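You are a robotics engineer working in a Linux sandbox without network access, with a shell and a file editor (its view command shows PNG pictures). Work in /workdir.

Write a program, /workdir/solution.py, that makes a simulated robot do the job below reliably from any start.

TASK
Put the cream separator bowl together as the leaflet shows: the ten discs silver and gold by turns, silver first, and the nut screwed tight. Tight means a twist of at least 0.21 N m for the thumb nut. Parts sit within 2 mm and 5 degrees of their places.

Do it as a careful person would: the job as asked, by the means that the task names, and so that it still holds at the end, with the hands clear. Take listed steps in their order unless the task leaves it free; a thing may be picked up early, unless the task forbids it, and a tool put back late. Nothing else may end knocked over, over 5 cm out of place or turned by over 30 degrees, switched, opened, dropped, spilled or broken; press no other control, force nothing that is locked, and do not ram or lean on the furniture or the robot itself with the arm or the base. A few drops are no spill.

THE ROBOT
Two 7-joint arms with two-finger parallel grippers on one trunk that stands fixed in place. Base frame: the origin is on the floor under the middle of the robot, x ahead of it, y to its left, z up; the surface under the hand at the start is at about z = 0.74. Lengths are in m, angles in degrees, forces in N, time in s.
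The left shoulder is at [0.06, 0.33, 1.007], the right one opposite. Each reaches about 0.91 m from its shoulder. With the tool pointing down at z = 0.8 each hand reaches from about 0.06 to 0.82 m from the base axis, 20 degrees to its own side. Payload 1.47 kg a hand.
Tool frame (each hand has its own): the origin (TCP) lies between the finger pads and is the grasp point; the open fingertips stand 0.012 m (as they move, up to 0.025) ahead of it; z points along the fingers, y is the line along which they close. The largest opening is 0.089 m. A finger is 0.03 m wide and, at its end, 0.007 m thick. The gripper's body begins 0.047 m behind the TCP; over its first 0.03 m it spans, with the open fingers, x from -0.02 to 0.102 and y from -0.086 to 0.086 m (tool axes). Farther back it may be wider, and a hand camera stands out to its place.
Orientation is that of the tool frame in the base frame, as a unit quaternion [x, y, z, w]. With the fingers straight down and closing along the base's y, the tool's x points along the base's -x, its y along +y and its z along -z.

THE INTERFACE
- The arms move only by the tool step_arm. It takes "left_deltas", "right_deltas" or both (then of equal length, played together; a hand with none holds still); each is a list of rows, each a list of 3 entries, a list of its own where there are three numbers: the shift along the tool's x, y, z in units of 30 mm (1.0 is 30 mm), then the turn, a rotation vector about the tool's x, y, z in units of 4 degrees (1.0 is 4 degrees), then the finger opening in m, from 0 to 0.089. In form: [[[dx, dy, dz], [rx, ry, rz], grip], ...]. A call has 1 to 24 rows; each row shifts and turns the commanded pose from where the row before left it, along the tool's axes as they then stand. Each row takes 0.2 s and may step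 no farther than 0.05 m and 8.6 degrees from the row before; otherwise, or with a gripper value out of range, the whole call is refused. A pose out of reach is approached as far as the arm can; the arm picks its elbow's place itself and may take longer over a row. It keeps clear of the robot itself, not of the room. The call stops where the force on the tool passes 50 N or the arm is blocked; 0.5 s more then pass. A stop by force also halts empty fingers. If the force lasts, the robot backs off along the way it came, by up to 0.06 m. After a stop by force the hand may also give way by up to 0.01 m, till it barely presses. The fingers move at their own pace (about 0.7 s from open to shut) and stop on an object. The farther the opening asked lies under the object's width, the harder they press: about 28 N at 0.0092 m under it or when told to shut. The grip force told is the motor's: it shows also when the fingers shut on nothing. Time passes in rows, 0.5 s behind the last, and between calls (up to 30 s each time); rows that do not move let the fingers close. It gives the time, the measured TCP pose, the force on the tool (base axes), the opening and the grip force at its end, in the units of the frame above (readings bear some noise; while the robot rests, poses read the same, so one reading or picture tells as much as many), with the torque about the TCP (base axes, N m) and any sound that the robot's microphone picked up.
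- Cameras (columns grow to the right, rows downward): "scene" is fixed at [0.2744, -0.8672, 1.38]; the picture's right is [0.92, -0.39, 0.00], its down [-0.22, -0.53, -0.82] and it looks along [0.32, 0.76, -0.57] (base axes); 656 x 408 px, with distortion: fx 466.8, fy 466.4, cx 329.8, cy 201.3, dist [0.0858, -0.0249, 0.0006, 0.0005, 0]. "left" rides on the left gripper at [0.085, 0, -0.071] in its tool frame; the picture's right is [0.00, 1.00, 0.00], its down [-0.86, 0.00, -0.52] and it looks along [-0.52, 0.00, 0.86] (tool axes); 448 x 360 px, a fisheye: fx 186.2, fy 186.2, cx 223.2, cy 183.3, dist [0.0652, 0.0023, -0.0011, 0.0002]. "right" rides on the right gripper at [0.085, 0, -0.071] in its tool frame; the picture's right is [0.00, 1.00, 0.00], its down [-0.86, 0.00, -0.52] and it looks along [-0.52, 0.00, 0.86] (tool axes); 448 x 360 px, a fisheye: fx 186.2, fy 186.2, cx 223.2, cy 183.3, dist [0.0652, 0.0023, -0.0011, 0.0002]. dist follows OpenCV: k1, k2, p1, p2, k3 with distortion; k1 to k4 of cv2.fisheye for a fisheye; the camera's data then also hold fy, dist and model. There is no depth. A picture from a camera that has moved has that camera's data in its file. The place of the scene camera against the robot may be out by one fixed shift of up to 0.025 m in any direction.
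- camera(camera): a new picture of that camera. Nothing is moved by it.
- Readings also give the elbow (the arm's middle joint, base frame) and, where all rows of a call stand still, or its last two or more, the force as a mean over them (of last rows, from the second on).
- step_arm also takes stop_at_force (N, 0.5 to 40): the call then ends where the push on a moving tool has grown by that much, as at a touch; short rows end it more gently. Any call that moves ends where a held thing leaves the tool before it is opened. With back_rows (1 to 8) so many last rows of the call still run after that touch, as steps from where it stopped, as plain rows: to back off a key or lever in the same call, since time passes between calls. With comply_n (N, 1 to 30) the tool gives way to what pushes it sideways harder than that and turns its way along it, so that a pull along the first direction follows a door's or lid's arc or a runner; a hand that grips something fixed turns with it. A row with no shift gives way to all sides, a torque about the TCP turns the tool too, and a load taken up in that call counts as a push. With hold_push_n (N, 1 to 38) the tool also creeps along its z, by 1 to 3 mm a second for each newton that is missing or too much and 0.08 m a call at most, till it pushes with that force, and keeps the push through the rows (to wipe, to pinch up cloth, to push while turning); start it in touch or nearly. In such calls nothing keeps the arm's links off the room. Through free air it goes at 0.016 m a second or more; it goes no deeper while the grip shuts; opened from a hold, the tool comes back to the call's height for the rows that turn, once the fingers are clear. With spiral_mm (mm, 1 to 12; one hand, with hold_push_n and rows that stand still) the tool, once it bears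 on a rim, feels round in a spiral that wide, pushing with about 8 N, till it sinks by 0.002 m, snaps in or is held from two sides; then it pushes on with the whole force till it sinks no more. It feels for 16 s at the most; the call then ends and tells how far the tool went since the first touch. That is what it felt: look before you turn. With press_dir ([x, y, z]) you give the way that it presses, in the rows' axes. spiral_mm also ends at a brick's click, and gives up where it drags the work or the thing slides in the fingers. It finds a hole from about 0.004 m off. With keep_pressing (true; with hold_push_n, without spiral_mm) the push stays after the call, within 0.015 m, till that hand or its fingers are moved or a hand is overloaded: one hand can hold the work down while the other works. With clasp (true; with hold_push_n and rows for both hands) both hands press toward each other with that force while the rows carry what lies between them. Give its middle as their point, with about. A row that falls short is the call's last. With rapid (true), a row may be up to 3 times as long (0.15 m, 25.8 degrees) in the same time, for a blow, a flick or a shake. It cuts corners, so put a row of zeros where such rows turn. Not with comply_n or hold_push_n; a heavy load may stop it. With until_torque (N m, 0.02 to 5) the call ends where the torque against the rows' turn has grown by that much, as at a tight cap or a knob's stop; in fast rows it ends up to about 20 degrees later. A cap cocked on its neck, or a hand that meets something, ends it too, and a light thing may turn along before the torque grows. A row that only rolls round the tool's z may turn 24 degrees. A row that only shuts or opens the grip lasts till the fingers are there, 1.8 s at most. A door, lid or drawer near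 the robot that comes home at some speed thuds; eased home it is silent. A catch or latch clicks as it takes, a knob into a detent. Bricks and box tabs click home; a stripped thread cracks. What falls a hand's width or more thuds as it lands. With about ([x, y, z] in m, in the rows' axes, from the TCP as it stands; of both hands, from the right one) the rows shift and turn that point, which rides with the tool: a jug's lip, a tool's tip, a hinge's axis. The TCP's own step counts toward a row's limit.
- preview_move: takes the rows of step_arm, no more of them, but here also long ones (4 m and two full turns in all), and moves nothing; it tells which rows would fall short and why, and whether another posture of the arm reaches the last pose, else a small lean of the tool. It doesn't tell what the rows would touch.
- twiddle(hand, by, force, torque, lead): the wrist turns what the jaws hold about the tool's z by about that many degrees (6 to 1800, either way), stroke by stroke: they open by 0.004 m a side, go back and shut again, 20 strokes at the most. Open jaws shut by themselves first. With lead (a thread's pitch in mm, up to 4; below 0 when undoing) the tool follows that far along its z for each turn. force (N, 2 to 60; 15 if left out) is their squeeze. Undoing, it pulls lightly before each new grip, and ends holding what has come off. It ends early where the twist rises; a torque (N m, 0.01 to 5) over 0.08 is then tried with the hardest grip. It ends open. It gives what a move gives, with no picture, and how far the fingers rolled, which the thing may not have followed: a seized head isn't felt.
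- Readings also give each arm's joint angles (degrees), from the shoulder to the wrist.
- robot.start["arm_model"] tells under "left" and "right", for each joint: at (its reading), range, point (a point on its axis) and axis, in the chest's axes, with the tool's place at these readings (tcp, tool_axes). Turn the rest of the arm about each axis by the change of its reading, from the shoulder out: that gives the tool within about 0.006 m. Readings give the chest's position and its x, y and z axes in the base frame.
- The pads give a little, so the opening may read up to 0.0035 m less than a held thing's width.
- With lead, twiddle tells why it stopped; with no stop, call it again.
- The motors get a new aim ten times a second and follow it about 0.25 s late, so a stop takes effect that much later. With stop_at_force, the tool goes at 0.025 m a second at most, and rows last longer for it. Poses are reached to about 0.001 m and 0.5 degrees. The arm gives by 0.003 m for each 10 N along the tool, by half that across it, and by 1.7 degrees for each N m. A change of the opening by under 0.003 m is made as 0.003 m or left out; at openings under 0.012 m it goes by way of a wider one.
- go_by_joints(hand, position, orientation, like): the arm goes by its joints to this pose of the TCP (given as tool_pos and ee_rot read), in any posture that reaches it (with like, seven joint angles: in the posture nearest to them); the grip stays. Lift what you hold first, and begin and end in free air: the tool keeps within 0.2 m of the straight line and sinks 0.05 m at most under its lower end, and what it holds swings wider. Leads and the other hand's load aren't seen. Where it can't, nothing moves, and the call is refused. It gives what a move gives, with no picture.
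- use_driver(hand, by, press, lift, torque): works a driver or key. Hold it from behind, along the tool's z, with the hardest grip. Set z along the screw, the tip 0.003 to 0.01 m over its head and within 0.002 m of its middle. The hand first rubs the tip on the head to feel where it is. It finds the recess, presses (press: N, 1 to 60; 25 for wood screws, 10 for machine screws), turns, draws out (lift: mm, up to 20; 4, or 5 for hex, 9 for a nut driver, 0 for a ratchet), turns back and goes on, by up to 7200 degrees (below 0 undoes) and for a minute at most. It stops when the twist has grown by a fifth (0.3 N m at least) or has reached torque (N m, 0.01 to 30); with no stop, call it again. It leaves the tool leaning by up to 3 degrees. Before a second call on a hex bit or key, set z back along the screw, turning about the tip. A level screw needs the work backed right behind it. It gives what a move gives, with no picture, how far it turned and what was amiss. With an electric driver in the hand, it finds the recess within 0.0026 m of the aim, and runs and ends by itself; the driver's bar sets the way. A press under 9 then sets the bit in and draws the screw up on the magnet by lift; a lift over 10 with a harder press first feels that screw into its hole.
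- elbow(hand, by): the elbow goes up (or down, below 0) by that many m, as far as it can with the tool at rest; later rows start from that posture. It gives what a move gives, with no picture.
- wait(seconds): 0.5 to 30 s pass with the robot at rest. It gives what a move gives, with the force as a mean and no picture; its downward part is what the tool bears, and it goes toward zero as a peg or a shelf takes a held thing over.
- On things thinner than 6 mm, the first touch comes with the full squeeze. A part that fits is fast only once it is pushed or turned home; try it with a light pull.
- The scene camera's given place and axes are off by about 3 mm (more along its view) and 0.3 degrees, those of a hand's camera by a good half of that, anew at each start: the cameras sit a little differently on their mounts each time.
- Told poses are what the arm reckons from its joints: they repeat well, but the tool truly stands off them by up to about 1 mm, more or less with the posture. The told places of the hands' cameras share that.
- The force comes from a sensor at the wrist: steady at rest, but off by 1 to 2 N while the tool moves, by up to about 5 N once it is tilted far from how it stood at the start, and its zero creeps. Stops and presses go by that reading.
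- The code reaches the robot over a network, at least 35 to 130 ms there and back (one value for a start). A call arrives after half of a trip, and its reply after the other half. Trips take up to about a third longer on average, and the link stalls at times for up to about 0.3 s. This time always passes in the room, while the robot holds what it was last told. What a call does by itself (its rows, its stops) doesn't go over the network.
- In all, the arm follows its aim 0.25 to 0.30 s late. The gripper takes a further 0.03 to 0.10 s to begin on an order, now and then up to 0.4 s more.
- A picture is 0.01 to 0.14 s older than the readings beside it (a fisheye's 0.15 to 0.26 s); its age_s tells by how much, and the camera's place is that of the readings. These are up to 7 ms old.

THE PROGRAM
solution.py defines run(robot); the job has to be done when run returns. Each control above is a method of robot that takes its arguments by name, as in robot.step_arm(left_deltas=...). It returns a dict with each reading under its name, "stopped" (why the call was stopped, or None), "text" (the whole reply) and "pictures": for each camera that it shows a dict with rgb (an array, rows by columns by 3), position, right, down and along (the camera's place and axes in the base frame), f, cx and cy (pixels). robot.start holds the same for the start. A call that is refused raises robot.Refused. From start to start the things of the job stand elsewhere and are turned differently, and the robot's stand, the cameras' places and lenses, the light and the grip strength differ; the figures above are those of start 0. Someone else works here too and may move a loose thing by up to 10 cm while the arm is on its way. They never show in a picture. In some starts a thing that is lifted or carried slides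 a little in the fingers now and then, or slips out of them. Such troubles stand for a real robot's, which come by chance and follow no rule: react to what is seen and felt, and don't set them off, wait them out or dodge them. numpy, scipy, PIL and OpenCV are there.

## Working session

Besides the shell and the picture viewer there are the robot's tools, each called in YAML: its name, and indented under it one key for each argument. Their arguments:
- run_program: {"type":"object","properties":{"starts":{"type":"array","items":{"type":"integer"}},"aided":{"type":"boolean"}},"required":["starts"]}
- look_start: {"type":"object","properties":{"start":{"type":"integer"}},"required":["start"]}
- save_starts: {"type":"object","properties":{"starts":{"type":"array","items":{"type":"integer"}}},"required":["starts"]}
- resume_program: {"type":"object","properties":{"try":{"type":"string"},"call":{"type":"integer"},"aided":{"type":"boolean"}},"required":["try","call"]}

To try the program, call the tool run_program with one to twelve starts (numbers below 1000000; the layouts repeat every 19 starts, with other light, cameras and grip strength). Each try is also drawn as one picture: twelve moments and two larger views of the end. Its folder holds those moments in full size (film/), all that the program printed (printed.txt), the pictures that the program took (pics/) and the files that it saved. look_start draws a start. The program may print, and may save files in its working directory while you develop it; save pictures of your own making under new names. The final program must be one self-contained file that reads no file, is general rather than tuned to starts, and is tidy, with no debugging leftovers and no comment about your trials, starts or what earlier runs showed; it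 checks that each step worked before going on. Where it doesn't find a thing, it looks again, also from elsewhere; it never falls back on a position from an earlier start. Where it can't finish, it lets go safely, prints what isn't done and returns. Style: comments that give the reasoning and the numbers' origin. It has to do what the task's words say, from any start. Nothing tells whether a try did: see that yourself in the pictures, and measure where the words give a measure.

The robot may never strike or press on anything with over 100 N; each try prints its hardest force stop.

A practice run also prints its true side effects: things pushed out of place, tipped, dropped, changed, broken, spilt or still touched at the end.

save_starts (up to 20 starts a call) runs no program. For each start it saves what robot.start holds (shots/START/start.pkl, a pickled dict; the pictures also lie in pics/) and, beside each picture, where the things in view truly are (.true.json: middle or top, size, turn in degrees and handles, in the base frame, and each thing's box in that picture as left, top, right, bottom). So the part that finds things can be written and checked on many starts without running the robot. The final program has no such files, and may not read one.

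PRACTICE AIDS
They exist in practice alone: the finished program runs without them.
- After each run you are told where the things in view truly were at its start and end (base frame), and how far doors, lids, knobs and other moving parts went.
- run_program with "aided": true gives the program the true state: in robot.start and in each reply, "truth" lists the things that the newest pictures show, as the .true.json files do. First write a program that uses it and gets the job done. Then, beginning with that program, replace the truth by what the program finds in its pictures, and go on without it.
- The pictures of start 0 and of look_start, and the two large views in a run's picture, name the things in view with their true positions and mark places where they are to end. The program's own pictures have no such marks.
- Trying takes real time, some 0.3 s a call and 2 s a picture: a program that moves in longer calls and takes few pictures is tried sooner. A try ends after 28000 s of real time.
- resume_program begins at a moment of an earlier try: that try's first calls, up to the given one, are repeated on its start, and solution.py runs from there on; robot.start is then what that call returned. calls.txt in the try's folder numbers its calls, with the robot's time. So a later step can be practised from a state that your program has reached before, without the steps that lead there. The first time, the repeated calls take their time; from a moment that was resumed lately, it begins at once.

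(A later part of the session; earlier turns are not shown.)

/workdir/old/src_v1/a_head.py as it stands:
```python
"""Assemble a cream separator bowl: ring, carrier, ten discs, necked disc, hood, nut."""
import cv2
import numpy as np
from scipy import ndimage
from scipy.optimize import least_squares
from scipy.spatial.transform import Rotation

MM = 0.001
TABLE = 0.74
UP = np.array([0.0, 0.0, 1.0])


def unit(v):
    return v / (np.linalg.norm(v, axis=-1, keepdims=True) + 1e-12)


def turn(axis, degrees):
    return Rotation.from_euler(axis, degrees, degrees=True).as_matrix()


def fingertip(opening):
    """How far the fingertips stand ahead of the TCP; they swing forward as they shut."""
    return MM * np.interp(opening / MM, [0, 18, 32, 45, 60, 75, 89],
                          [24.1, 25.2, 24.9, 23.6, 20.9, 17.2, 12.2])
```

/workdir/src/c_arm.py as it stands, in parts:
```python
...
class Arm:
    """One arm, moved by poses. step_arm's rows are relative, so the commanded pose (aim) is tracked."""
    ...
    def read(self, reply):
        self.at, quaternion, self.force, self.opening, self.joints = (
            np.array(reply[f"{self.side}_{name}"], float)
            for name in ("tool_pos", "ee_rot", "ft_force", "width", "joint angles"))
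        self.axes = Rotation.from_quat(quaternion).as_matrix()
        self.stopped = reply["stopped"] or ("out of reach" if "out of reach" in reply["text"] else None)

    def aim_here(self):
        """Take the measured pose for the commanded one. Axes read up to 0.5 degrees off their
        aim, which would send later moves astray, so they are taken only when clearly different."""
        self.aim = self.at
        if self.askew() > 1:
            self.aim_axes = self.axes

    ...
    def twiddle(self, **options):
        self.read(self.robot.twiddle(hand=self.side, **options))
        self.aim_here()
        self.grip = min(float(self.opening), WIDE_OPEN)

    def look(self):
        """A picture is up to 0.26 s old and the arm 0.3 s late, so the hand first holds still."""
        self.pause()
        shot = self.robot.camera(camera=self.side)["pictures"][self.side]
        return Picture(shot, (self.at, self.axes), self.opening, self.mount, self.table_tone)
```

```bash
cd /workdir && cat src/c_arm.py; grep -n twiddle runs/039_start72/calls.txt | cut -c1-300
```

```text
DOWN = np.diag([-1.0, 1.0, -1.0])
WIDE_OPEN = 0.089
MIDLINE = -0.07          # y between the two hands' sides; off the middle, as a wall stands on the left
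SLANT = 46               # degrees off the vertical; beyond, the wrist comes down among the parts


def attitude(yaw, lean=0.0):
    """Tool axes: fingers down and closing level; lean tips them toward the camera's side."""
    return turn("z", yaw) @ turn("y", lean) @ DOWN


def hand_boxes(opening):
    """The hand as boxes (low corner, high corner) in the tool frame, from its side views."""
    half, tip = opening / 2, fingertip(opening)
    finger = np.array([[(-0.016, half, tip - 0.014), (0.016, half + 0.008, tip)],
                       [(-0.016, half, tip - 0.055), (0.016, half + 0.015, tip - 0.012)],
                       [(-0.016, half, -0.047), (0.016, half + 0.032, tip - 0.046)],
                       [(-0.016, 0.03, -0.085), (0.016, half * 0.8 + 0.054, -0.036)]])
    other = np.sort(finger * [1, -1, 1], axis=1)
    return np.vstack([finger, other, [[(-0.024, -0.054, -0.19), (0.03, 0.054, -0.047)],     # body
                                      [(-0.06, -0.02, -0.19), (0.0, 0.02, -0.075)],         # box on its back
                                      [(0.03, -0.017, -0.13), (0.112, 0.017, -0.055)]]])    # camera


def clearances(at, axes, opening, obstacles):
    """For each of the hand's boxes, the distance to the nearest obstacle point or to the table."""
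    boxes = hand_boxes(opening)
    middles, halves = boxes.mean(axis=1), (boxes[:, 1] - boxes[:, 0]) / 2
    room = at[2] + middles @ axes[2] - halves @ np.abs(axes[2]) - TABLE
    room[[0, 4]] = 1.0                                            # fingertips may go down to the table
    near = (obstacles[np.linalg.norm(obstacles - at, axis=1) < 0.22] - at) @ axes
    if len(near):
        out = np.abs(near[:, None] - middles) - halves
        gaps = np.linalg.norm(out.clip(0), axis=2) + out.max(axis=2).clip(None, 0)
        room = np.minimum(room, gaps.min(axis=0))
    return room


class Arm:
    """One arm, moved by poses. step_arm's rows are relative, so the commanded pose (aim) is tracked."""

    def __init__(self, robot, side):
        self.robot, self.side = robot, side
        self.sign = 1 if side == "left" else -1
        self.shoulder = np.array([0.06, 0.33 * self.sign, 1.007])
        self.home = np.array([0.42, MIDLINE + 0.41 * self.sign, 1.03])
        self.usual_yaw = -80 * self.sign                          # the camera on the outer side
        self.mount = np.zeros(6)                                  # the camera's error: shift, turn
        self.table_tone = np.zeros(3)                             # the table's colour in that camera
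        self.spindle = None                                       # its x and y, as these joints reckon them
        self.load, self.grip = None, WIDE_OPEN
        self.read(robot.start)
        self.aim, self.aim_axes = self.at, self.axes

    def read(self, reply):
        self.at, quaternion, self.force, self.opening, self.joints = (
            np.array(reply[f"{self.side}_{name}"], float)
            for name in ("tool_pos", "ee_rot", "ft_force", "width", "joint angles"))
        self.axes = Rotation.from_quat(quaternion).as_matrix()
        self.stopped = reply["stopped"] or ("out of reach" if "out of reach" in reply["text"] else None)

    def aim_here(self):
        """Take the measured pose for the commanded one. Axes read up to 0.5 degrees off their
        aim, which would send later moves astray, so they are taken only when clearly different."""
        self.aim = self.at
        if self.askew() > 1:
            self.aim_axes = self.axes

    def askew(self):
        return np.degrees(Rotation.from_matrix(self.axes.T @ self.aim_axes).magnitude())

    # What the arm can do

    def bearing(self, at):
        return np.degrees(np.arctan2(at[1] - self.shoulder[1], at[0] - self.shoulder[0]))

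    def yaw(self, at, axes):
        """The hand's turn about the vertical, counted so that the last joint, whose stops lie
        either side of the arm's own bearing, never has to pass them."""
        _, _, z, w = Rotation.from_matrix(axes @ DOWN).as_quat()
        return self.bearing(at) + (np.degrees(2 * np.arctan2(z, w)) - self.bearing(at)) % 360

    def reaches(self, at, axes, spare=1.0):
        """The arm's model puts the wrist 0.247 m behind the TCP and 0.076 m off the tool's axis,
        and 0.649 m from the shoulder at full stretch; 0.02 m and 35 degrees of roll are spared.
        Farther than 0.2 m on the other side, the other hand waits."""
        back = (self.shoulder - at) @ axes + [0, 0, 0.247]
        stretch = np.hypot(back[2], np.hypot(back[0], back[1]) - 0.076)
        return (0.2 < stretch < 0.649 - 0.02 * spare and (at[1] - MIDLINE) * self.sign > -0.2
                and abs(self.yaw(at, axes) - self.bearing(at) - 180) <= 180 - 35 * spare)

    def wound(self):
        """The arm picks its own elbow, which creeps outward from move to move, toward the wall and
        the shoulder's stops. The third joint reads 0 while the elbow is straight up."""
        return abs(self.joints[2]) > 15

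    def yaws(self, start, end):
        """The yaws of two poses; a small turn is made the short way even at the stops."""
        yaw0, yaw1 = self.yaw(*start), self.yaw(*end)
        return yaw0, yaw1 - 360 * np.sign(yaw1 - yaw0) * (abs(yaw1 - yaw0) > 345)

    def path(self, start, end, shares):
        """Poses at these shares of the way from one pose to another."""
        yaw0, yaw1 = self.yaws(start, end)
        tilt = turn("z", -yaw0) @ start[1]
        change = Rotation.from_matrix(turn("z", -yaw1) @ end[1] @ tilt.T).as_rotvec()
        return [(start[0] + u * (end[0] - start[0]),
                 turn("z", yaw0 + u * (yaw1 - yaw0)) @ Rotation.from_rotvec(u * change).as_matrix() @ tilt)
                for u in shares]

    # Moving

    def play(self, poses, **options):
        """One row to each pose, 24 rows a call, until a call is stopped."""
        for first in range(0, len(poses), 24):
            rows = []
            for at, axes in poses[first:first + 24]:
                rows.append([((at - self.aim) @ self.aim_axes / 0.03).tolist(),
                             (Rotation.from_matrix(self.aim_axes.T @ axes).as_rotvec(degrees=True) / 4).tolist(),
                             self.grip])
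                self.aim, self.aim_axes = at, axes
            self.read(self.robot.step_arm(**{f"{self.side}_deltas": rows}, **options))
            # A part that has slipped out lets the jaws shut to the opening that they were told.
            if self.load and self.opening < self.load.width - 0.004:
                self.aim_here()
                raise Setback(f"the {self.load.kind.name} left the fingers")
            if self.stopped:
                break

    def pause(self, rows=1, **options):
        self.play([(self.aim, self.aim_axes)] * rows, **options)

    def jaws(self, grip):
        self.grip = float(np.clip(grip, 0, WIDE_OPEN))
        self.pause()

    def move(self, at, axes=None, pace=0.045):
        """Go straight to a pose, at most pace m and 8 degrees a row, easing in and out."""
        at, axes = np.asarray(at, float), self.aim_axes if axes is None else axes
        for _ in range(3):
            swing = np.ptp(self.yaws((self.aim, self.aim_axes), (at, axes))) + angle(axes[:, 2], self.aim_axes[:, 2])
            count = int(1.5 * max(np.linalg.norm(at - self.aim) / pace, swing / 8)) + 1
            u = np.arange(1, count + 1) / count
            self.play(self.path((self.aim, self.aim_axes), (at, axes), u * u * (3 - 2 * u)))
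            for _ in range(3):
                if self.stopped:
                    self.aim_here()
                    raise Setback(f"the {self.side} hand was held up: {self.stopped}")
                if np.linalg.norm(self.at - at) < 0.0025 and self.askew() <= 1.2:
                    return
                dbg("   lag", self.side, (self.at - self.aim) * 1000, self.askew(), self.joints)  #D
                before = self.joints
                self.pause(2)                                     # the arm lags where it swings its elbow round
                if np.allclose(self.joints, before, atol=0.3):
                    break
            self.aim_here()
        raise Setback(f"the {self.side} hand didn't get where it was sent")

    def shift(self, by, **options):
        self.move(self.aim + by, **options)

    def feel(self, at, force=4, pace=0.005):
        """Go straight toward a place until so many newtons are felt, and tell whether they were.
        The wrist's reading wanders by 2 N on the move, so 4 N is the lightest sure touch."""
        start, way = self.aim, at - self.aim
        count = int(np.linalg.norm(way) / pace) + 1
        self.play([(start + way * (i + 1) / count, self.aim_axes) for i in range(count)], stop_at_force=force)
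        if self.stopped:
            self.aim = start + unit(way) * ((self.at - start) @ unit(way))
        return bool(self.stopped)

    def feel_in(self):
        """Feel round for the hole under the held part, and push it down as far as it goes."""
        self.pause(4, hold_push_n=8, spiral_mm=4, press_dir=(-UP @ self.axes).tolist())
        self.aim_here()

    def settle(self, target, point=np.zeros(3)):
        """Bring a point that rides with the tool to the target; the joints stick by some 0.5 mm."""
        for _ in range(5):
            error = target - (self.at + self.axes @ point)
            if np.hypot(error[0], error[1]) < 0.3 * MM and abs(error[2]) < 0.7 * MM:
                break
            self.shift(error * (0.6 if np.linalg.norm(error) < 2 * MM else 0.9))

    def go_home(self):
        """Go home by the joints, to a posture with the elbow up and every joint far from its stops."""
        roll = ((self.usual_yaw - self.bearing(self.home)) % 360 - 180) * self.sign
        axes = attitude(self.usual_yaw)
        like = [-self.sign * self.bearing(self.home), -10, 0, 120, 0, 70, roll]
        self.read(self.robot.go_by_joints(hand=self.side, position=self.home.tolist(), like=like,
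                                          orientation=Rotation.from_matrix(axes).as_quat().tolist()))
        self.aim, self.aim_axes = self.home, axes
        if np.linalg.norm(self.at - self.home) > 0.003:
            self.aim_here()

    def twiddle(self, **options):
        self.read(self.robot.twiddle(hand=self.side, **options))
        self.aim_here()
        self.grip = min(float(self.opening), WIDE_OPEN)

    def look(self):
        """A picture is up to 0.26 s old and the arm 0.3 s late, so the hand first holds still."""
        self.pause()
        shot = self.robot.camera(camera=self.side)["pictures"][self.side]
        return Picture(shot, (self.at, self.axes), self.opening, self.mount, self.table_tone)


733:733 1092.7 s twiddle
737:737 1156.5 s twiddle
746:746 1226.7 s twiddle
792:792 1368.5 s twiddle
839:839 1499.9 s twiddle
899:899 1636.7 s twiddle
944:944 1764.4 s twiddle
989:989 1882.3 s twiddle
```

```bash
cd /workdir && for r in runs/039_start7*; do echo $r; grep -E "rolled|seated thumb" $r/log.txt | cut -c1-330; done
```

```text
runs/039_start72
[ 718 1006.7]   seated thumb nut True [ 0.2  0.5 11. ] [0.1 0.2] 0.8056 [0.32 0.02 0.6 ] None
[ 726 1021.5]   seated thumb nut True [-0.3 -0.2 10.8] [ 0.5 -0.1] 0.7996 [-0.11  0.09  0.78] None
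[ 733 1092.7]    < right  ['fingers rolled: 1060.0', 'strokes: 7'] [0.5602, -0.0507, 0.8843] [0.1, 0.2, 0.5] 0.0483
[ 735 1093.6]   seated thumb nut True [0.3 0.7 5.9] [-0.4 -0. ] 0.849 [-0.04  0.09  0.71] None
[ 737 1156.5]    < right  ['fingers rolled: 900.0', 'strokes: 6'] [0.5599, -0.0507, 0.88] [0.0, 0.4, 0.8] 0.0483
[ 739 1157.4]   seated thumb nut True [0.3 0.8 1.3] [-0.1  0.1] 0.8316 [-0.13  0.09  0.71] None
[ 746 1226.7]    < right  ['fingers rolled: 527.0', 'strokes: 7'] [0.5601, -0.0506, 0.8781] [-0.3, 0.0, 0.2] 0.0483
[ 783 1276.5]   seated thumb nut True [-0.1 -0.1 -0.3] [-0.1  1. ] 0.8191 [-0.21  0.12  0.78] None
[ 787 1284.1]   seated thumb nut True [-0.1 -0.3  0.6] [0.7 0.5] 0.7512 [-0.11  0.09  0.78] None
[ 792 1368.5]    < right  ['fingers rolled: 654.0', 'strokes: 10'] [0.5599, -0.0493, 0.8772] [0.1, -0.2, 0.1] 0.0476
[ 831 1418.2]   seated thumb nut True [-0.1 -0.2 -0.5] [-0.1  1.4] 0.8221 [-0.18  0.12  0.78] None
[ 837 1431.1]   seated thumb nut True [-0.1  0.6  1. ] [ 0.7 -0.6] 0.7637 [-0.16  0.09  0.79] None
[ 839 1499.9]    < right  ['fingers rolled: 544.0', 'strokes: 8'] [0.5607, -0.0508, 0.8783] [0.1, -0.1, 0.6] 0.0483
[ 882 1553.4]   seated thumb nut True [-0.2 -0.3 -0.1] [0.3 1.2] 0.8269 [-0.23  0.12  0.78] None
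[ 892 1570.3]   seated thumb nut True [-0.2  0.   0.2] [ 0.7 -0.1] 0.7498 [-0.17  0.09  0.78] None
[ 899 1636.7]    < right  ['fingers rolled: 701.0', 'strokes: 7'] [0.5602, -0.0502, 0.8768] [0.2, 0.1, 0.5] 0.0476
[ 936 1682.6]   seated thumb nut True [-0.4 -0.4 -0.4] [0.7 1.6] 0.8302 [-0.2   0.12  0.78] None
[ 942 1695.6]   seated thumb nut True [-0.2  0.1  0.4] [0.5 0.2] 0.7523 [-0.2   0.09  0.78] None
[ 944 1764.4]    < right  ['fingers rolled: 400.0', 'strokes: 9'] [0.5595, -0.0507, 0.8778] [-0.1, 0.5, 0.6] 0.0483
[ 981 1807.0]   seated thumb nut True [-0.1 -0.3 -0.1] [0.5 1.6] 0.8191 [-0.21  0.12  0.79] None
[ 987 1820.0]   seated thumb nut True [ 0.  -0.1  0.7] [ 0.7 -0.2] 0.7609 [-0.05  0.09  0.78] None
[ 989 1882.3]    < right  ['fingers rolled: 521.0', 'strokes: 8'] [0.5592, -0.0511, 0.8785] [0.3, 0.4, 0.8] 0.0486
runs/039_start73
[ 735  979.3]   seated thumb nut True [-0.2  0.6 11.1] [-0.6 -0. ] 0.8178 [-0.22  0.08  0.67] None
[ 740  987.8]   seated thumb nut True [-0.3  0.2 10.7] [0.  0.7] 0.7938 [0.19 0.08 0.73] None
[ 747 1058.3]    < right  ['fingers rolled: 1060.0', 'strokes: 7'] [0.5087, -0.0494, 0.8848] [0.0, 0.1, -0.6] 0.048
[ 749 1059.1]   seated thumb nut True [-0.3  0.4  5.6] [-0.3  0. ] 0.8311 [-0.41  0.1   0.72] None
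[ 754 1123.7]    < right  ['fingers rolled: 900.0', 'strokes: 6'] [0.509, -0.049, 0.8796] [0.2, 0.2, -0.6] 0.0476
[ 756 1124.5]   seated thumb nut True [-0.4  0.3  1.8] [-0.1 -0. ] 0.8183 [-0.3   0.09  0.7 ] None
[ 763 1176.9]    < right the twist at the wrist rose to the torque asked for ['fingers rolled: 392.0', 'strokes: 5'] [0.5087, -0.0491, 0.8799] [0.2, 0.4, -0.3] 0.0476
[ 765 1177.7]   seated thumb nut True [0.3 0.5 1. ] [0.4 0.3] 0.8401 [0.23 0.08 0.69] None
runs/039_start74
[ 695  984.2]   seated thumb nut True [ 0.   0.5 10.4] [-0.1  0.5] 0.7487 [-0.11  0.07  0.61] None
[ 700  993.4]   seated thumb nut True [-0.6 -0.3  9.6] [0.8 0.5] 0.7732 [0.08 0.08 0.72] None
[ 703 1060.7]    < right  ['fingers rolled: 1060.0', 'strokes: 7'] [0.5601, -0.0003, 0.8832] [0.0, 1.4, -0.3] 0.0479
[ 705 1061.5]   seated thumb nut True [-0.1  0.5  4.9] [-0.3 -0.4] 0.726 [-0.52  0.11  0.7 ] None
[ 712 1129.0]    < right  ['fingers rolled: 920.0', 'strokes: 6'] [0.5592, -0.0003, 0.8784] [-0.1, 1.3, -0.3] 0.0479
[ 714 1129.9]   seated thumb nut True [-0.5  0.1  1.1] [ 0.6 -0.3] 0.7845 [-0.25  0.07  0.66] None
[ 718 1165.6]    < right the twist at the wrist rose to the torque asked for ['fingers rolled: 182.0', 'strokes: 4'] [0.5596, -0.0002, 0.8783] [0.3, 1.7, -0.4] 0.0476
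[ 720 1166.4]   seated thumb nut True [-0.4 -0.4 -0.1] [0.7 0.5] 0.8334 [0.25 0.08 0.66] None
runs/039_start75
[ 619  814.5]   seated thumb nut True [-0.2  0.3 10.5] [ 0.  -0.2] 0.7974 [-0.03  0.05  0.65] None
[ 624  823.4]   seated thumb nut True [-0.3 -0.2 10. ] [0.1 0.5] 0.7762 [0.1  0.08 0.74] None
[ 631  893.0]    < right  ['fingers rolled: 1060.0', 'strokes: 7'] [0.5594, -0.0002, 0.8828] [-0.1, 0.1, -0.2] 0.0481
[ 633  893.8]   seated thumb nut True [-0.   0.1  5.6] [-0.2 -0.4] 0.7864 [-0.46  0.13  0.75] None
[ 640  959.9]    < right  ['fingers rolled: 900.0', 'strokes: 6'] [0.5599, -0.0004, 0.88] [-0.2, 0.0, 0.0] 0.0485
[ 642  960.6]   seated thumb nut True [-0.1 -0.1  1.3] [0.1 0. ] 0.7851 [-0.38  0.13  0.75] None
[ 646 1020.7]    < right the twist at the wrist rose to the torque asked for ['fingers rolled: 340.0', 'strokes: 8'] [0.5601, -0.0005, 0.8791] [0.1, 0.0, -0.1] 0.0477
[ 648 1021.4]   seated thumb nut True [-0.3  0.2 -0.5] [-0.1 -0.2] 0.7826 [-0.36  0.1   0.75] None
runs/039_start76
[ 660  897.9]   seated thumb nut True [-0.3 -0.  10.8] [-0.7 -0.1] 0.7774 [0.02 0.08 0.69] None
[ 665  906.4]   seated thumb nut True [-0.2 -0.2 10.7] [0.2 0.2] 0.8088 [0.   0.08 0.78] None
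[ 668  973.3]    < right  ['fingers rolled: 1050.0', 'strokes: 7'] [0.51, -0.0995, 0.8843] [0.3, -0.1, 0.1] 0.0475
[ 670  974.1]   seated thumb nut True [-0.2 -0.3  6. ] [0.4 0.2] 0.7411 [-0.17  0.12  0.73] None
[ 677 1041.0]    < right  ['fingers rolled: 910.0', 'strokes: 6'] [0.51, -0.0991, 0.8795] [-0.1, 0.1, -0.2] 0.0473
[ 679 1041.8]   seated thumb nut True [-0.4 -0.2  1.5] [0.4 0.2] 0.7543 [-0.14  0.11  0.7 ] None
[ 683 1078.1]    < right the twist at the wrist rose to the torque asked for ['fingers rolled: 182.0', 'strokes: 4'] [0.51, -0.1, 0.8801] [0.0, -0.3, -0.1] 0.0467
[ 685 1078.9]   seated thumb nut True [-0.1 -0.   0.5] [ 0.3 -0.1] 0.8076 [0.03 0.07 0.74] None
runs/039_start77
[ 628  830.9]   seated thumb nut True [ 0.3  0.5 10.3] [0.1 0.2] 0.8039 [-0.18  0.08  0.53] None
[ 633  840.3]   seated thumb nut True [-0.2 -0.2 10.4] [0.6 0.2] 0.7876 [0.18 0.07 0.71] None
[ 640  909.1]    < right  ['fingers rolled: 1060.0', 'strokes: 7'] [0.5597, -0.0497, 0.884] [0.4, -0.1, -0.2] 0.0485
[ 642  909.9]   seated thumb nut True [ 0.3 -0.   5.4] [0.3 0.1] 0.7238 [-0.5   0.11  0.71] None
[ 646  973.6]    < right  ['fingers rolled: 900.0', 'strokes: 6'] [0.5597, -0.05, 0.8795] [0.3, 0.2, 0.0] 0.0475
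[ 648  974.4]   seated thumb nut True [0.3 0.  1. ] [0.  0.3] 0.7017 [-0.34  0.11  0.7 ] None
[ 650 1036.6]    < right  ['fingers rolled: 470.0', 'strokes: 7'] [0.5606, -0.0491, 0.8785] [0.5, -0.1, -0.3] 0.0475
[ 689 1083.3]   seated thumb nut True [-0.1 -0.  -0.3] [0.5 0.5] 0.7972 [-0.11  0.1   0.74] None
[ 699 1099.3]   seated thumb nut True [0.7 0.1 1. ] [0.2 0.8] 0.7746 [0.24 0.07 0.72] None
[ 705 1118.7]    < right the twist at the wrist rose to the torque asked for ['fingers rolled: 30.0', 'strokes: 2'] [0.5595, -0.0494, 0.8791] [0.3, 0.0, 0.1] 0.0469
[ 707 1119.5]   seated thumb nut True [-0.2 -0.1  0. ] [0.5 0.3] 0.8393 [-0.06  0.1   0.67] None
runs/039_start78
[ 636  835.5]   seated thumb nut True [ 0.   0.2 10.7] [-0.2 -0.1] 0.8119 [0.01 0.04 0.62] None
[ 641  844.5]   seated thumb nut True [-0.3 -0.1 10.3] [0.4 0.4] 0.7562 [0.13 0.08 0.71] None
[ 648  914.3]    < right  ['fingers rolled: 1060.0', 'strokes: 7'] [0.5095, 0.0002, 0.8835] [-0.1, 0.1, 0.0] 0.0483
[ 650  915.1]   seated thumb nut True [0.1 0.3 5.7] [-0.2 -0.3] 0.8115 [-0.36  0.1   0.7 ] None
[ 657  981.6]    < right  ['fingers rolled: 900.0', 'strokes: 6'] [0.5094, -0.0001, 0.8786] [0.1, 0.2, 0.0] 0.0483
[ 659  982.4]   seated thumb nut True [ 0.2 -0.1  1.4] [ 0.  -0.2] 0.7654 [-0.44  0.1   0.69] None
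[ 666 1032.3]    < right the twist at the wrist rose to the torque asked for ['fingers rolled: 227.0', 'strokes: 5'] [0.5087, 0.0018, 0.8786] [0.2, 0.4, 0.2] 0.0467
[ 668 1033.1]   seated thumb nut True [0.2 0.4 0.3] [-0.4 -0.5] 0.7204 [-0.48  0.11  0.7 ] None
runs/039_start79
[ 678  951.2]   seated thumb nut True [ 0.2  0.3 10.4] [0.1 0. ] 0.8106 [-0.15  0.08  0.55] None
[ 683  960.7]   seated thumb nut True [-0.2 -0.3 10.1] [0.6 0.3] 0.7952 [0.1  0.09 0.72] None
[ 690 1030.7]    < right  ['fingers rolled: 1060.0', 'strokes: 7'] [0.6097, -0.0502, 0.8844] [0.5, 1.6, 0.3] 0.0472
[ 692 1031.5]   seated thumb nut True [ 0.  -0.1  5.8] [-0.   0.2] 0.8135 [-0.36  0.1   0.7 ] None
[ 699 1098.2]    < right  ['fingers rolled: 910.0', 'strokes: 6'] [0.6106, -0.05, 0.8817] [0.7, 1.3, 0.2] 0.0472
[ 701 1099.1]   seated thumb nut True [0.1 0.1 1.4] [ 0.1 -0.2] 0.8229 [-0.21  0.09  0.69] None
[ 705 1135.0]    < right the twist at the wrist rose to the torque asked for ['fingers rolled: 183.0', 'strokes: 4'] [0.6103, -0.05, 0.8788] [0.8, 1.5, 0.1] 0.0475
[ 707 1135.9]   seated thumb nut True [ 0.1 -0.4  0.2] [ 0.8 -0.1] 0.8345 [0.21 0.08 0.69] None
```

```bash
cd /workdir && grep -h "rolled" runs/0[23]*/log.txt | sed -E 's/^\[[^]]*\] +< //' | sed -E 's/\[0\.[0-9]+, .*//' | sed -E 's/[0-9]+(\.[0-9]+)?/N/g' | sort | uniq -c | sort -rn | cut -c1-300
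```

```text
    139 right  ['fingers rolled: N', 'strokes: N'] 
     23 right the twist at the wrist rose to the torque asked for ['fingers rolled: N', 'strokes: N'] 
     10 left  ['fingers rolled: N', 'strokes: N'] 
      4 left the twist at the wrist rose to the torque asked for ['fingers rolled: N', 'strokes: N'] 
      1 right the twist at the wrist rose to the torque asked for ['fingers rolled: N', 'strokes: N'] [Ne-N Ne-N Ne-N] [N N N] N
      1 right the twist at the wrist rose to the torque asked for ['fingers rolled: N', 'strokes: N'] [ N -N  N] [ N  N -N] N
      1 right  ['fingers rolled: N', 'strokes: N'] [Ne-N Ne-N Ne-N] [N N N] N
      1 right  ['fingers rolled: N', 'strokes: N'] [Ne-N Ne-N Ne-N] [-N  N  N. ] N
      1 right  ['fingers rolled: N', 'strokes: N'] [ N -N  N] [ N  N -N] N
      1 right  ['fingers rolled: N', 'strokes: N'] [ N -N  N ] [ N  N -N] N
```

```bash
cd /workdir && cat mk.sh mkfinal.sh; cat dev/under.py | head -60; sed -n 735,748p runs/039_start72/calls.txt; cat src/a_head.py
```

```text
#!/bin/sh
cd /workdir; cat src/[a-e]_*.py $1 dev/hook.py > solution.py; python -m pyflakes solution.py 2>/dev/null; python -c "import ast;ast.parse(open('solution.py').read())"
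#!/bin/sh
cd /workdir; cat src/[a-e]_*.py | grep -v '#D$' | python -c "import sys; sys.stdout.write(sys.stdin.read().rstrip()+'\n')" > solution.py; python -m pyflakes solution.py; python -c "import ast;ast.parse(open('solution.py').read())"; grep -n 'dbg\|truly\|stage(' solution.py; wc solution.py
def run(robot):
    job = Job(robot); job.prepare()
    T = job.table
    if MODE == "under":
        for kind in (GOLD_DISC, SILVER_DISC, NECKED_DISC, DISC_CARRIER, BOWL_HOOD, THUMB_NUT):
            stage(job, kind.name)
            try:
                thing = min((t for t in T.things if t.kind is kind), key=lambda t: np.linalg.norm(t.place - T.base))
                giver = job.pick(thing); taker = job.other(giver)
                meeting, across = np.array([0.46, 0.0, 1.0]), np.array([0.0, taker.sign, 0.0])
                job.travel(giver, meeting - 0.15 * across, attitude(90 * giver.sign))
                axes = giver.load.pointed(attitude(90 * giver.sign, 90), -across)
                giver.move(meeting - axes @ giver.load.place, axes, pace=0.03)
                job.measure_load(giver)
                th = giver.load.thing(giver.at, giver.axes)
                taker.grip = WIDE_OPEN
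                taker.move(meeting + 0.25 * across, attitude(180))
                ax = attitude(90 * taker.sign, 90) @ turn("z", -90 * taker.sign)
                for off in ([-0.0, 0, -0.05], [-0.06, 0, -0.05], [-0.04, 0.05, -0.06]):
                    taker.move(meeting + ax @ off, ax); taker.look(); _LOG[-1]["thing"] = (kind.name, th.place, th.axes)
                taker.move(meeting + 0.25 * across, attitude(180)); job.park(taker)
                giver.move(meeting - 0.25 * across, attitude(90 * giver.sign))
                job.empty_hands()
                job.seek(job.survey())
            except Setback as e:
                dbg("!! Setback", e); job.empty_hands()
    else:
        nut = [t for t in T.things if t.kind is THUMB_NUT][0]
        arm = job.pick(nut); job.set_down(arm); spot = arm.load.thing(arm.at, arm.axes); spot.axes = np.eye(3); spot.place[2] = TABLE
        arm.load = None; arm.jaws(0.06); arm.shift(0.1 * UP)
        yaw = arm.bearing(spot.place) + 90
        pad = np.array([0, 0, fingertip(0.031) - 0.009])
        c = spot.middle() + 0.004 * UP
        for k, (z0, z1) in enumerate(((0.007, 0.0156), (0.0156, 0.007))):
            a0, a1 = attitude(yaw, 55 if k == 0 else 45), attitude(yaw, -35 if k == 0 else -45)
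            c0 = np.r_[c[:2], TABLE + z0]
            up = 0.011 if k == 0 else 0.004
            arm.move(c0 + 0.06 * UP - a0 @ pad, a0); arm.feel(c0 + up * UP - a0 @ pad); arm.jaws(0.02); dbg("grip", arm.opening)
            rel = (c0 - arm.at) @ arm.axes
            arm.move(c0 + 0.05 * UP - a0 @ rel); arm.move(c0 + 0.05 * UP - a1 @ rel, a1)
            arm.feel(np.r_[c[:2], TABLE + z1] - a1 @ rel); arm.jaws(0.06); arm.shift(0.08 * UP); arm.look()
            dbg("!!", [t for t in _TRUTH["now"] if t["name"] == "thumb nut"])
        T.traces[THUMB_NUT] = [c[:2]]
        job.empty_hands(); job.seek(job.survey())
        job.todo = [RUBBER_RING, BOWL_HOOD, THUMB_NUT]
        for kind in list(job.todo):
            stage(job, kind.name); job.put_on(kind); job.todo.pop(0)
        job.empty_hands()
735 1093.7 s camera
736 1094.6 s step_arm
737 1156.5 s twiddle
738 1157.4 s step_arm
739 1157.5 s camera
740 1158.5 s step_arm
741 1159.3 s step_arm
742 1160.2 s step_arm
743 1161.1 s step_arm
744 1161.9 s step_arm
745 1162.8 s step_arm
746 1226.7 s twiddle
747 1228.3 s step_arm
748 1230.1 s step_arm
"""Assemble a cream separator bowl: ring, carrier, ten discs, necked disc, hood, nut."""
import collections
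import contextlib
import copy
import itertools

import cv2
import numpy as np
from scipy import ndimage
from scipy.spatial.transform import Rotation

MM = 0.001
TABLE = 0.74
UP = np.array([0.0, 0.0, 1.0])


class Setback(Exception):
    """A step hasn't worked; the hands are emptied, the table is looked over and it is tried again."""


class OutOfReach(Setback):
    """Neither hand can get there."""


def unit(v):
    return v / (np.linalg.norm(v, axis=-1, keepdims=True) + 1e-12)


def turn(axis, degrees):
    return Rotation.from_euler(axis, degrees, degrees=True).as_matrix()


def angle(a, b):
    """Degrees between two directions."""
    return np.degrees(np.arccos(np.clip(a @ b, -1, 1)))


def swung(axes, a, b):
    """These axes after the least turn that takes direction a to b."""
    return Rotation.from_rotvec(unit(np.cross(a, b)) * angle(a, b), degrees=True).as_matrix() @ axes


def fingertip(opening):
    """How far the fingertips stand ahead of the TCP; they swing forward as they shut."""
    return MM * np.interp(opening / MM, [0, 18, 32, 45, 60, 75, 89],
                          [24.1, 25.2, 24.9, 23.6, 20.9, 17.2, 12.2])
```

```bash
cd /workdir && cat src/d_table.py
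```

```text
MAKESHIFT = 8


class Grip:
    """A way to hold a part; all sizes are given in mm.

    The pads span width at a height above the part's foot and reach past it; where the fingertips
    would meet the table they may stay higher by spare. aside moves the part off the pads' middle.
    leans are the angles that tool and part may make; under takes the part from its open side.
    cost ranks a part's grips; a makeshift one serves only to fetch it nearer, where no other reaches.
    """

    def __init__(self, width, height, past, spare, leans, aside=(0, 0), gap=16, under=False, cost=0):
        self.width, self.height, self.spare = width * MM, height * MM, spare * MM
        self.pad = np.r_[np.array(aside) * MM, fingertip(self.width) - past * MM]
        self.wide = min(self.width + gap * MM, WIDE_OPEN)
        self.leans, self.under, self.cost, self.makeshift = leans, under, cost + under, cost == MAKESHIFT

    def axes(self, thing, yaw, lean):
        return thing.axes @ (turn("x", 180) @ attitude(yaw, -lean) if self.under else attitude(yaw, lean))

    def place(self, thing, axes, floor):
        """The TCP's place, and how far the lowest corner of the shut fingers is then over the floor."""
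        at = thing.point(self.height) - axes @ self.pad
        room = at[2] + fingertip(self.width) * axes[2, 2] - np.abs(axes[2, :2]) @ [0.015, self.width / 2 + 0.007] - floor
        lift = np.clip(MM - room, 0, self.spare)
        return at + lift * UP, room + lift


class Kind:
    """A kind of part; heights are given in mm.

    rests: the heights over the table at which it is laid out. tilts: how it can lie on a level top.
    hole: the height over its foot at which the spindle has to find its way in. seat: its foot's
    height over the table when it is in place.
    """

    def __init__(self, name, shape, hue, rests, tilts, grips, hole, seat):
        self.name, self.shape, self.hue, self.tilts, self.grips = name, shape, hue, tilts, grips
        self.rests = [TABLE + z * MM for z in rests]
        self.hole, self.seat = hole * MM, TABLE + seat * MM
        self.any_tilt = np.linspace(0, 90, 6) if shape in (RING, NUT) else np.linspace(0, 180, 10)   # these two have no top
        self.hull = shape.hull()

    def level(self):
        """The ways to lie on a level top: the table, a peg board, or its own rest."""
        return lies(self.tilts, {TABLE, TABLE + 0.012, *self.rests})


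LEANS = range(-16, 57, 8)
RIM = Grip(60, 1, past=7, spare=5.3, leans=LEANS)
RIM_FROM_UNDER = Grip(60, 1, past=7, spare=4, leans=LEANS, under=True)
# The ring goes oval in a grip across it, so its wall is pinched, with one corner of the leaning
# fingers: their whole width would straighten it, and wouldn't fit into the bowl.
PINCHES = [Grip(6, 1.5, past=2.3, spare=2.8, leans=(35, 40, 45), aside=(-10.7, y), gap=7) for y in (-36, 36)]


def anyhow(width, height):
    return Grip(width, height, past=7, spare=4, leans=range(-176, 180, 8), cost=MAKESHIFT)


def by_corners(width, cost):
    """A rim that lies flat on the table is 1 mm high: whole fingertips ride over it, their corners catch it."""
    return Grip(width, 1.2, past=2.3, spare=2.3, leans=(8, 16, 25), aside=(-11, 0), cost=cost)


RUBBER_RING = Kind("rubber ring", RING, "red", (16, 0), (0,), PINCHES, hole=0, seat=36)
DISC_CARRIER = Kind("disc carrier", CARRIER, "grey", (0,), (0, 110),
                    [Grip(20.6, 44, past=9, spare=5, leans=LEANS), RIM_FROM_UNDER, anyhow(60, 1)], hole=0, seat=38)
SILVER_DISC, GOLD_DISC = (Kind(name, DISC, hue, (23, 0), (0, 180), [RIM, RIM_FROM_UNDER, by_corners(60, 6)], hole=15, seat=41)
                          for name, hue in (("silver disc", "grey"), ("gold disc", "gold")))
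# Leaning farther, a finger's corner would come down on the shoulder under the neck of these two.
NECKED_DISC = Kind("necked disc", NECKED, "red", (21, 0), (0, 119, 180),
                   [Grip(26.8, 27, past=7, spare=3, leans=range(-16, 17, 8)),
                    Grip(64, 1, past=7, spare=4, leans=LEANS, under=True), anyhow(64, 1), by_corners(64, MAKESHIFT)], hole=15, seat=68)
BOWL_HOOD = Kind("bowl hood", HOOD, "grey", (0,), (0, 90, 121, 180),
                 [Grip(36.6, 66, past=5, spare=0, leans=range(-16, 25, 8)),
                  Grip(78, 22, past=8, spare=4, leans=LEANS, under=True), anyhow(78, 26)], hole=68, seat=39)
THUMB_NUT = Kind("thumb nut", NUT, "gold", (0,), (0, 90),
                 [Grip(31.2, 9, past=5.5, spare=4.6, leans=LEANS),
                  Grip(31.2, 5, past=4, spare=0, leans=(0,), under=True), anyhow(31.2, 7)], hole=0, seat=110)
LEAFLET_ORDER = [RUBBER_RING, DISC_CARRIER] + [SILVER_DISC, GOLD_DISC] * 5 + [NECKED_DISC, BOWL_HOOD, THUMB_NUT]
DISC_PITCH = 2.9 * MM
BOWL_RIM = TABLE + 46 * MM
SPINDLE_TIP = TABLE + BASE.height


class Thing:
    """A part, where it was last seen."""

    def __init__(self, kind, place, axes=np.eye(3), likeness=1.0):
        self.kind, self.place, self.axes, self.likeness = kind, place, axes, likeness
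        self.yaws = range(0, 360, 15)                             # from where it may be taken
        self.stray = False

    def point(self, height):
        return self.place + self.axes[:, 2] * height

    def middle(self):
        return self.point(self.kind.shape.height / 2)

    def lowest(self):
        return self.place[2] - self.kind.shape.sag(self.axes)

    def hull(self):
        return self.place + self.kind.hull @ self.axes.T

    def has_its_hue(self, pictures):
        """Against the table, gold reads about 0.7 yellower and red 0.5 to 0.8 redder; steel reads 0.1
        less of both, or up to 0.3 more where it mirrors wood or gold."""
        _, red, yellow = colour(self.kind.shape, pictures, self.place, self.axes)
        return self.kind.hue == ("red" if red > max(0.33, yellow) else "gold" if yellow > 0.42 else "grey")

    def fitted(self, pictures, slack, **options):
        """The same part, pulled onto its edges in the four nearest pictures."""
        near = sorted(pictures, key=lambda picture: np.linalg.norm(picture.eye - self.place))[:4]
        thing = copy.copy(self)
        thing.place, thing.axes, thing.likeness = fit(self.kind.shape, near, self.place, self.axes, slack, **options)
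        return thing

    def shows(self, pictures):
        """A part's outline matches by 0.6 to 0.9, wood grain and clutter by about half that."""
        return self.likeness > 0.42 and self.has_its_hue(pictures)


def lies(tilts, floors):
    """Ways to lie, as (axes, height of the lowest point), with axes about 20 degrees apart."""
    return [(turn("z", bearing) @ turn("y", tilt), floor) for tilt in tilts for floor in floors
            for bearing in np.linspace(0, 360, 1 + int(17.5 * np.sin(np.radians(tilt))), endpoint=False)]


def sightings(kind, pictures, ways, low, high, step, slack):
    """Parts of a kind that lie in one of these ways with their middle between low and high, best first."""
    seeds, shape = [], kind.shape
    for axes, floor in ways:
        half = axes[:2, 2] * shape.height / 2
        seeds += search(shape, pictures, floor + shape.sag(axes), low - half, high - half, step, axes, count=20)
    things, tried = [], np.zeros((0, 3))
    for score, place, axes in sorted(seeds, key=lambda seed: -seed[0])[:400]:
        thing = Thing(kind, place, axes)
        rivals = np.sum(np.linalg.norm(tried - thing.middle(), axis=1) < 0.03)
        if score > 0.22 and rivals < 12 and len(tried) < 60 and thing.has_its_hue(pictures):
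            tried = np.vstack([tried, thing.middle()])
            things.append(thing.fitted(pictures, slack))
    return sorted((thing for thing in things if thing.shows(pictures)), key=lambda thing: -thing.likeness)


def apart(things, gap):
    """Those of the things that aren't within gap of an earlier one."""
    kept = []
    for thing in things:
        if all(np.linalg.norm(other.middle() - thing.middle()) > gap for other in kept):
            kept.append(thing)
    return kept


def slab(pose, xs, ys, z):
    """A grid of points in the frame (x, y, yaw) on the table; z may depend on x."""
    x, y = (grid.ravel() for grid in np.meshgrid(xs, ys))
    return np.c_[x, y, z(x) if callable(z) else np.full(x.size, z)] @ turn("z", pose[2]).T + [pose[0], pose[1], TABLE]


class Table:
    """What is known of the table: the base, the loose parts and what else is in the way."""
    LOW, HIGH = np.array([0.2, -0.68]), np.array([0.95, 0.62])    # the part of it that the hands can reach

    def __init__(self):
        self.base = self.leaflet = None
        self.things, self.built, self.put_aside, self.boards = [], [], [], []
        self.traces = collections.defaultdict(list)               # by kind: where missing parts last were
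        self.fittings = self.ring_rest = np.zeros((0, 3))

    def obstacles(self, but=None):
        return np.vstack([self.fittings, self.ring_rest] + [thing.hull() for thing in self.things + self.built if thing is not but])

    def platforms(self):
        """The base's block and the peg boards, as (pose, half sizes, height)."""
        return [((*self.base[:2], 0), (0.048, 0.068), 0.0225)] + [(board, (0.121, 0.077), 0.012) for board in self.boards]

    def floor(self, place):
        return TABLE + max([0] + [height for pose, half, height in self.platforms()
                                  if np.all(np.abs((place[:2] - pose[:2]) @ turn("z", pose[2])[:2, :2]) < half)])

    def has_room_for(self, thing):
        """Whether a part can be there: not sunk into what it lies on, and not a known one seen again."""
        return (thing.lowest() > TABLE - 6 * MM and thing.middle()[2] > self.floor(thing.middle()) - 2 * MM
                and all(np.linalg.norm(other.middle() - thing.middle()) > 0.01 for other in self.things))

    def bed(self, thing):
        """Set a part on what it evidently lies on: that height is known better than it is seen."""
        if abs(thing.axes[2, 2]) > np.cos(np.radians(4)):
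            thing.axes = np.eye(3) if thing.axes[2, 2] > 0 else turn("x", 180)
        gaps = np.array(thing.kind.rests + [self.floor(thing.middle())]) - thing.lowest()
        if np.abs(gaps).min() < 2 * MM:
            thing.place = thing.place + min(gaps, key=abs) * UP

    def discount(self, pictures):
        for picture in pictures:
            picture.discount(BASE, self.base, np.eye(3))
            for thing in self.things + self.built:
                picture.discount(thing.kind.shape, thing.place, thing.axes)

    def missing(self, kind, wanted):
        return wanted.count(kind) - sum(thing.kind is kind for thing in self.things)

    def forget(self, thing):
        self.things.remove(thing)
        self.traces[thing.kind].append(thing.place[:2])

    def hunts(self, kind):
        """Where and how to look for a missing part, the likeliest first: lying as on a level top,
        within 0.15 m of its traces and then everywhere; near them, leaning on what is up to 48 mm high."""
        traces = self.traces[kind]
        near = [(np.min(traces, axis=0) - 0.15, np.max(traces, axis=0) + 0.15)] if traces else []
        return ([(kind.level(), *bounds) for bounds in near + [(self.LOW, self.HIGH)]]
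                + [(lies(kind.any_tilt, TABLE + np.arange(0, 0.05, 0.008)), *bounds) for bounds in near])

    def find_landmarks(self, pictures):
        score, place, _ = search(BASE, pictures, TABLE, (0.3, -0.35), (0.8, 0.35), 0.004)[0]
        leaflet, sureness = Mosaic(pictures).find(LEAFLET, (0.5, -0.45, -40), (1.0, 0.45, 40), (0.008, 0.008, 2))
        dbg("landmarks", score, place, leaflet, sureness)  #D
        if score > 0.27 and sureness > 0.7:                       # true ones give 0.45 and 1, clutter half that
            self.base, self.leaflet = place, leaflet
        return self.base is not None

    def take_stock(self, pictures, wanted):
        """Find the parts as they are laid out: upright, each on its peg or rest or on the table."""
        self.discount(pictures)
        seen = [thing for kind in dict.fromkeys(wanted) for thing in sightings(
            kind, pictures, lies([0], kind.rests), self.LOW, self.HIGH, 0.005, (5, 5, 0, 0))]
        # One part can pass for another of its colour, though less well: the best match explains a spot.
        for thing in apart(sorted(seen, key=lambda thing: -thing.likeness), 0.04):
            if self.missing(thing.kind, wanted):
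                self.things.append(thing)
                dbg("  stock", thing.kind.name, thing.place, thing.likeness)  #D
        for gold in (False, True):
            pegged = [thing.place for thing in self.things if thing.place[2] > TABLE + 0.018 and (thing.kind is GOLD_DISC) == gold]
            self.boards += [np.mean(pegged, axis=0)] if pegged else []

    def check_stock(self, pictures):
        """Forget the parts that are no longer where they were, and strays, which are sought afresh."""
        for thing in list(self.things):
            now = thing.fitted(pictures, (3, 3, 0, 0))
            if thing.stray or not now.shows(pictures) or np.linalg.norm(now.place - thing.place) > 0.004:
                dbg("!! gone", now.kind.name, now.place, now.place - thing.place, now.likeness)  #D
                self.forget(thing)

    def find_fittings(self, pictures):
        """The leaflet and the boards are loose, so they are sought within 0.11 m of where they were."""
        mosaic, roam = Mosaic(pictures), np.array([0.11, 0.11, 20])
        leaflet, sureness = mosaic.find(LEAFLET, self.leaflet - roam, self.leaflet + roam, (0.008, 0.008, 2))
        if sureness > 0.7:
            self.leaflet = leaflet
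        self.boards = [mosaic.find(BOARD, (*(board - roam)[:2], 0), (*(board + roam)[:2], 180), (0.006, 0.006, 3))[0]
                       for board in self.boards]
        dbg("  boards", *self.boards)  #D
        # The sheet rises 0.265 m over 0.136 m, and its prop comes down again 0.193 m behind its foot.
        points = [self.base + BASE.hull(), slab(self.leaflet, np.arange(0, 0.194, 0.005), np.linspace(-0.21, 0.21, 36),
                                                lambda x: np.interp(x, [0, 0.136, 0.193], [0, 0.265, 0]))]
        # The base is fixed to the table, 0.7 m from its left edge, along which the wall runs.
        points += [slab((*self.base[:2], 0), np.arange(-0.4, 0.4, 0.02), [0.71], z) for z in np.arange(0, 0.5, 0.02)]
        points += [slab(pose, np.linspace(-x, x, int(x / 0.005)), np.linspace(-y, y, int(y / 0.005)), height)
                   for pose, (x, y), height in self.platforms()]
        points += [slab(board, [-0.092, -0.08, -0.006, 0.006, 0.08, 0.092], [-0.048, -0.036, 0.036, 0.048], z)
                   for board in self.boards for z in (0.02, 0.033, 0.046)]                      # the pegs
        # The milk cans behind the work stand up to 0.26 m tall; they are known by their blue bands.
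        for height, views in ((0.09, 1), (0.125, 2)):
            plane = slab((0, 0, 0), np.arange(self.base[0] + 0.15, 1.1, 0.008), np.arange(-0.8, 0.8, 0.008), height)
            blue = sum(picture.tones(plane)[:, 2] - picture.table_tone[2] < -0.5 for picture in pictures)
            points += [plane[blue >= views] + (z - height) * UP for z in np.arange(0.02, 0.27, 0.02)]
        self.fittings = np.vstack(points)

    def find_ring_rest(self, ring, pictures):
        """On its two rails, the ring can be pinched only where it stands out beside them."""
        rest, sureness = Mosaic(pictures).find(RAILS, (*(ring.place[:2] - 0.02), 0), (*(ring.place[:2] + 0.02), 180),
                                               (0.002, 0.002, 3))
        dbg("  rest", rest, sureness)  #D
        if sureness > 0.5:
            ring.yaws = rest[2] + np.array([0, 180])
            self.ring_rest = slab(rest, np.linspace(-0.04, 0.04, 11), np.linspace(-0.02, 0.02, 5), 0.016)
```

```bash
cd /workdir && cat > dev/x.py <<'E'
def run(robot):
    arm = Arm(robot, "right"); arm.grip = float(arm.opening)
    print("start", arm.at, arm.joints, robot.start["right_ft_torque"])
    r = robot.twiddle(hand="right", by=720, force=20, lead=2)
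    print([l for l in r["text"].split("\n") if not l.startswith(_STD)], r["stopped"], r["t"], r["right_joint angles"])
    arm.read(r); arm.aim_here(); arm.grip = float(arm.opening)
    def rows(rs, **o):
        r = robot.step_arm(right_deltas=rs, **o); arm.read(r); arm.aim_here()
        print(round(r["t"],1), "tq", r["right_ft_torque"], "F", r["right_ft_force"], "w", r["right_width"], "gf", r["right_gripper_force"], "j7", r["right_joint angles"][6], r["stopped"])
        return r
    Z = [0,0,0]
    rows([[Z, Z, 0.047]])
    for grip in (0.021, 0.0):
        rows([[Z, [0,0,-5], 0.047]]*3)
        rows([[Z, Z, grip]]); rows([[Z, Z, grip]]*2)
        for k in range(6): rows([[Z, [0,0,0.25], grip]]*1)
        for k in range(6): rows([[Z, [0,0,0.5], grip]]*4)
        rows([[Z, Z, grip]]*4)
        rows([[Z, Z, 0.047]])
        arm.look()
E
./mk.sh dev/x.py
```

```text
(no output)
```

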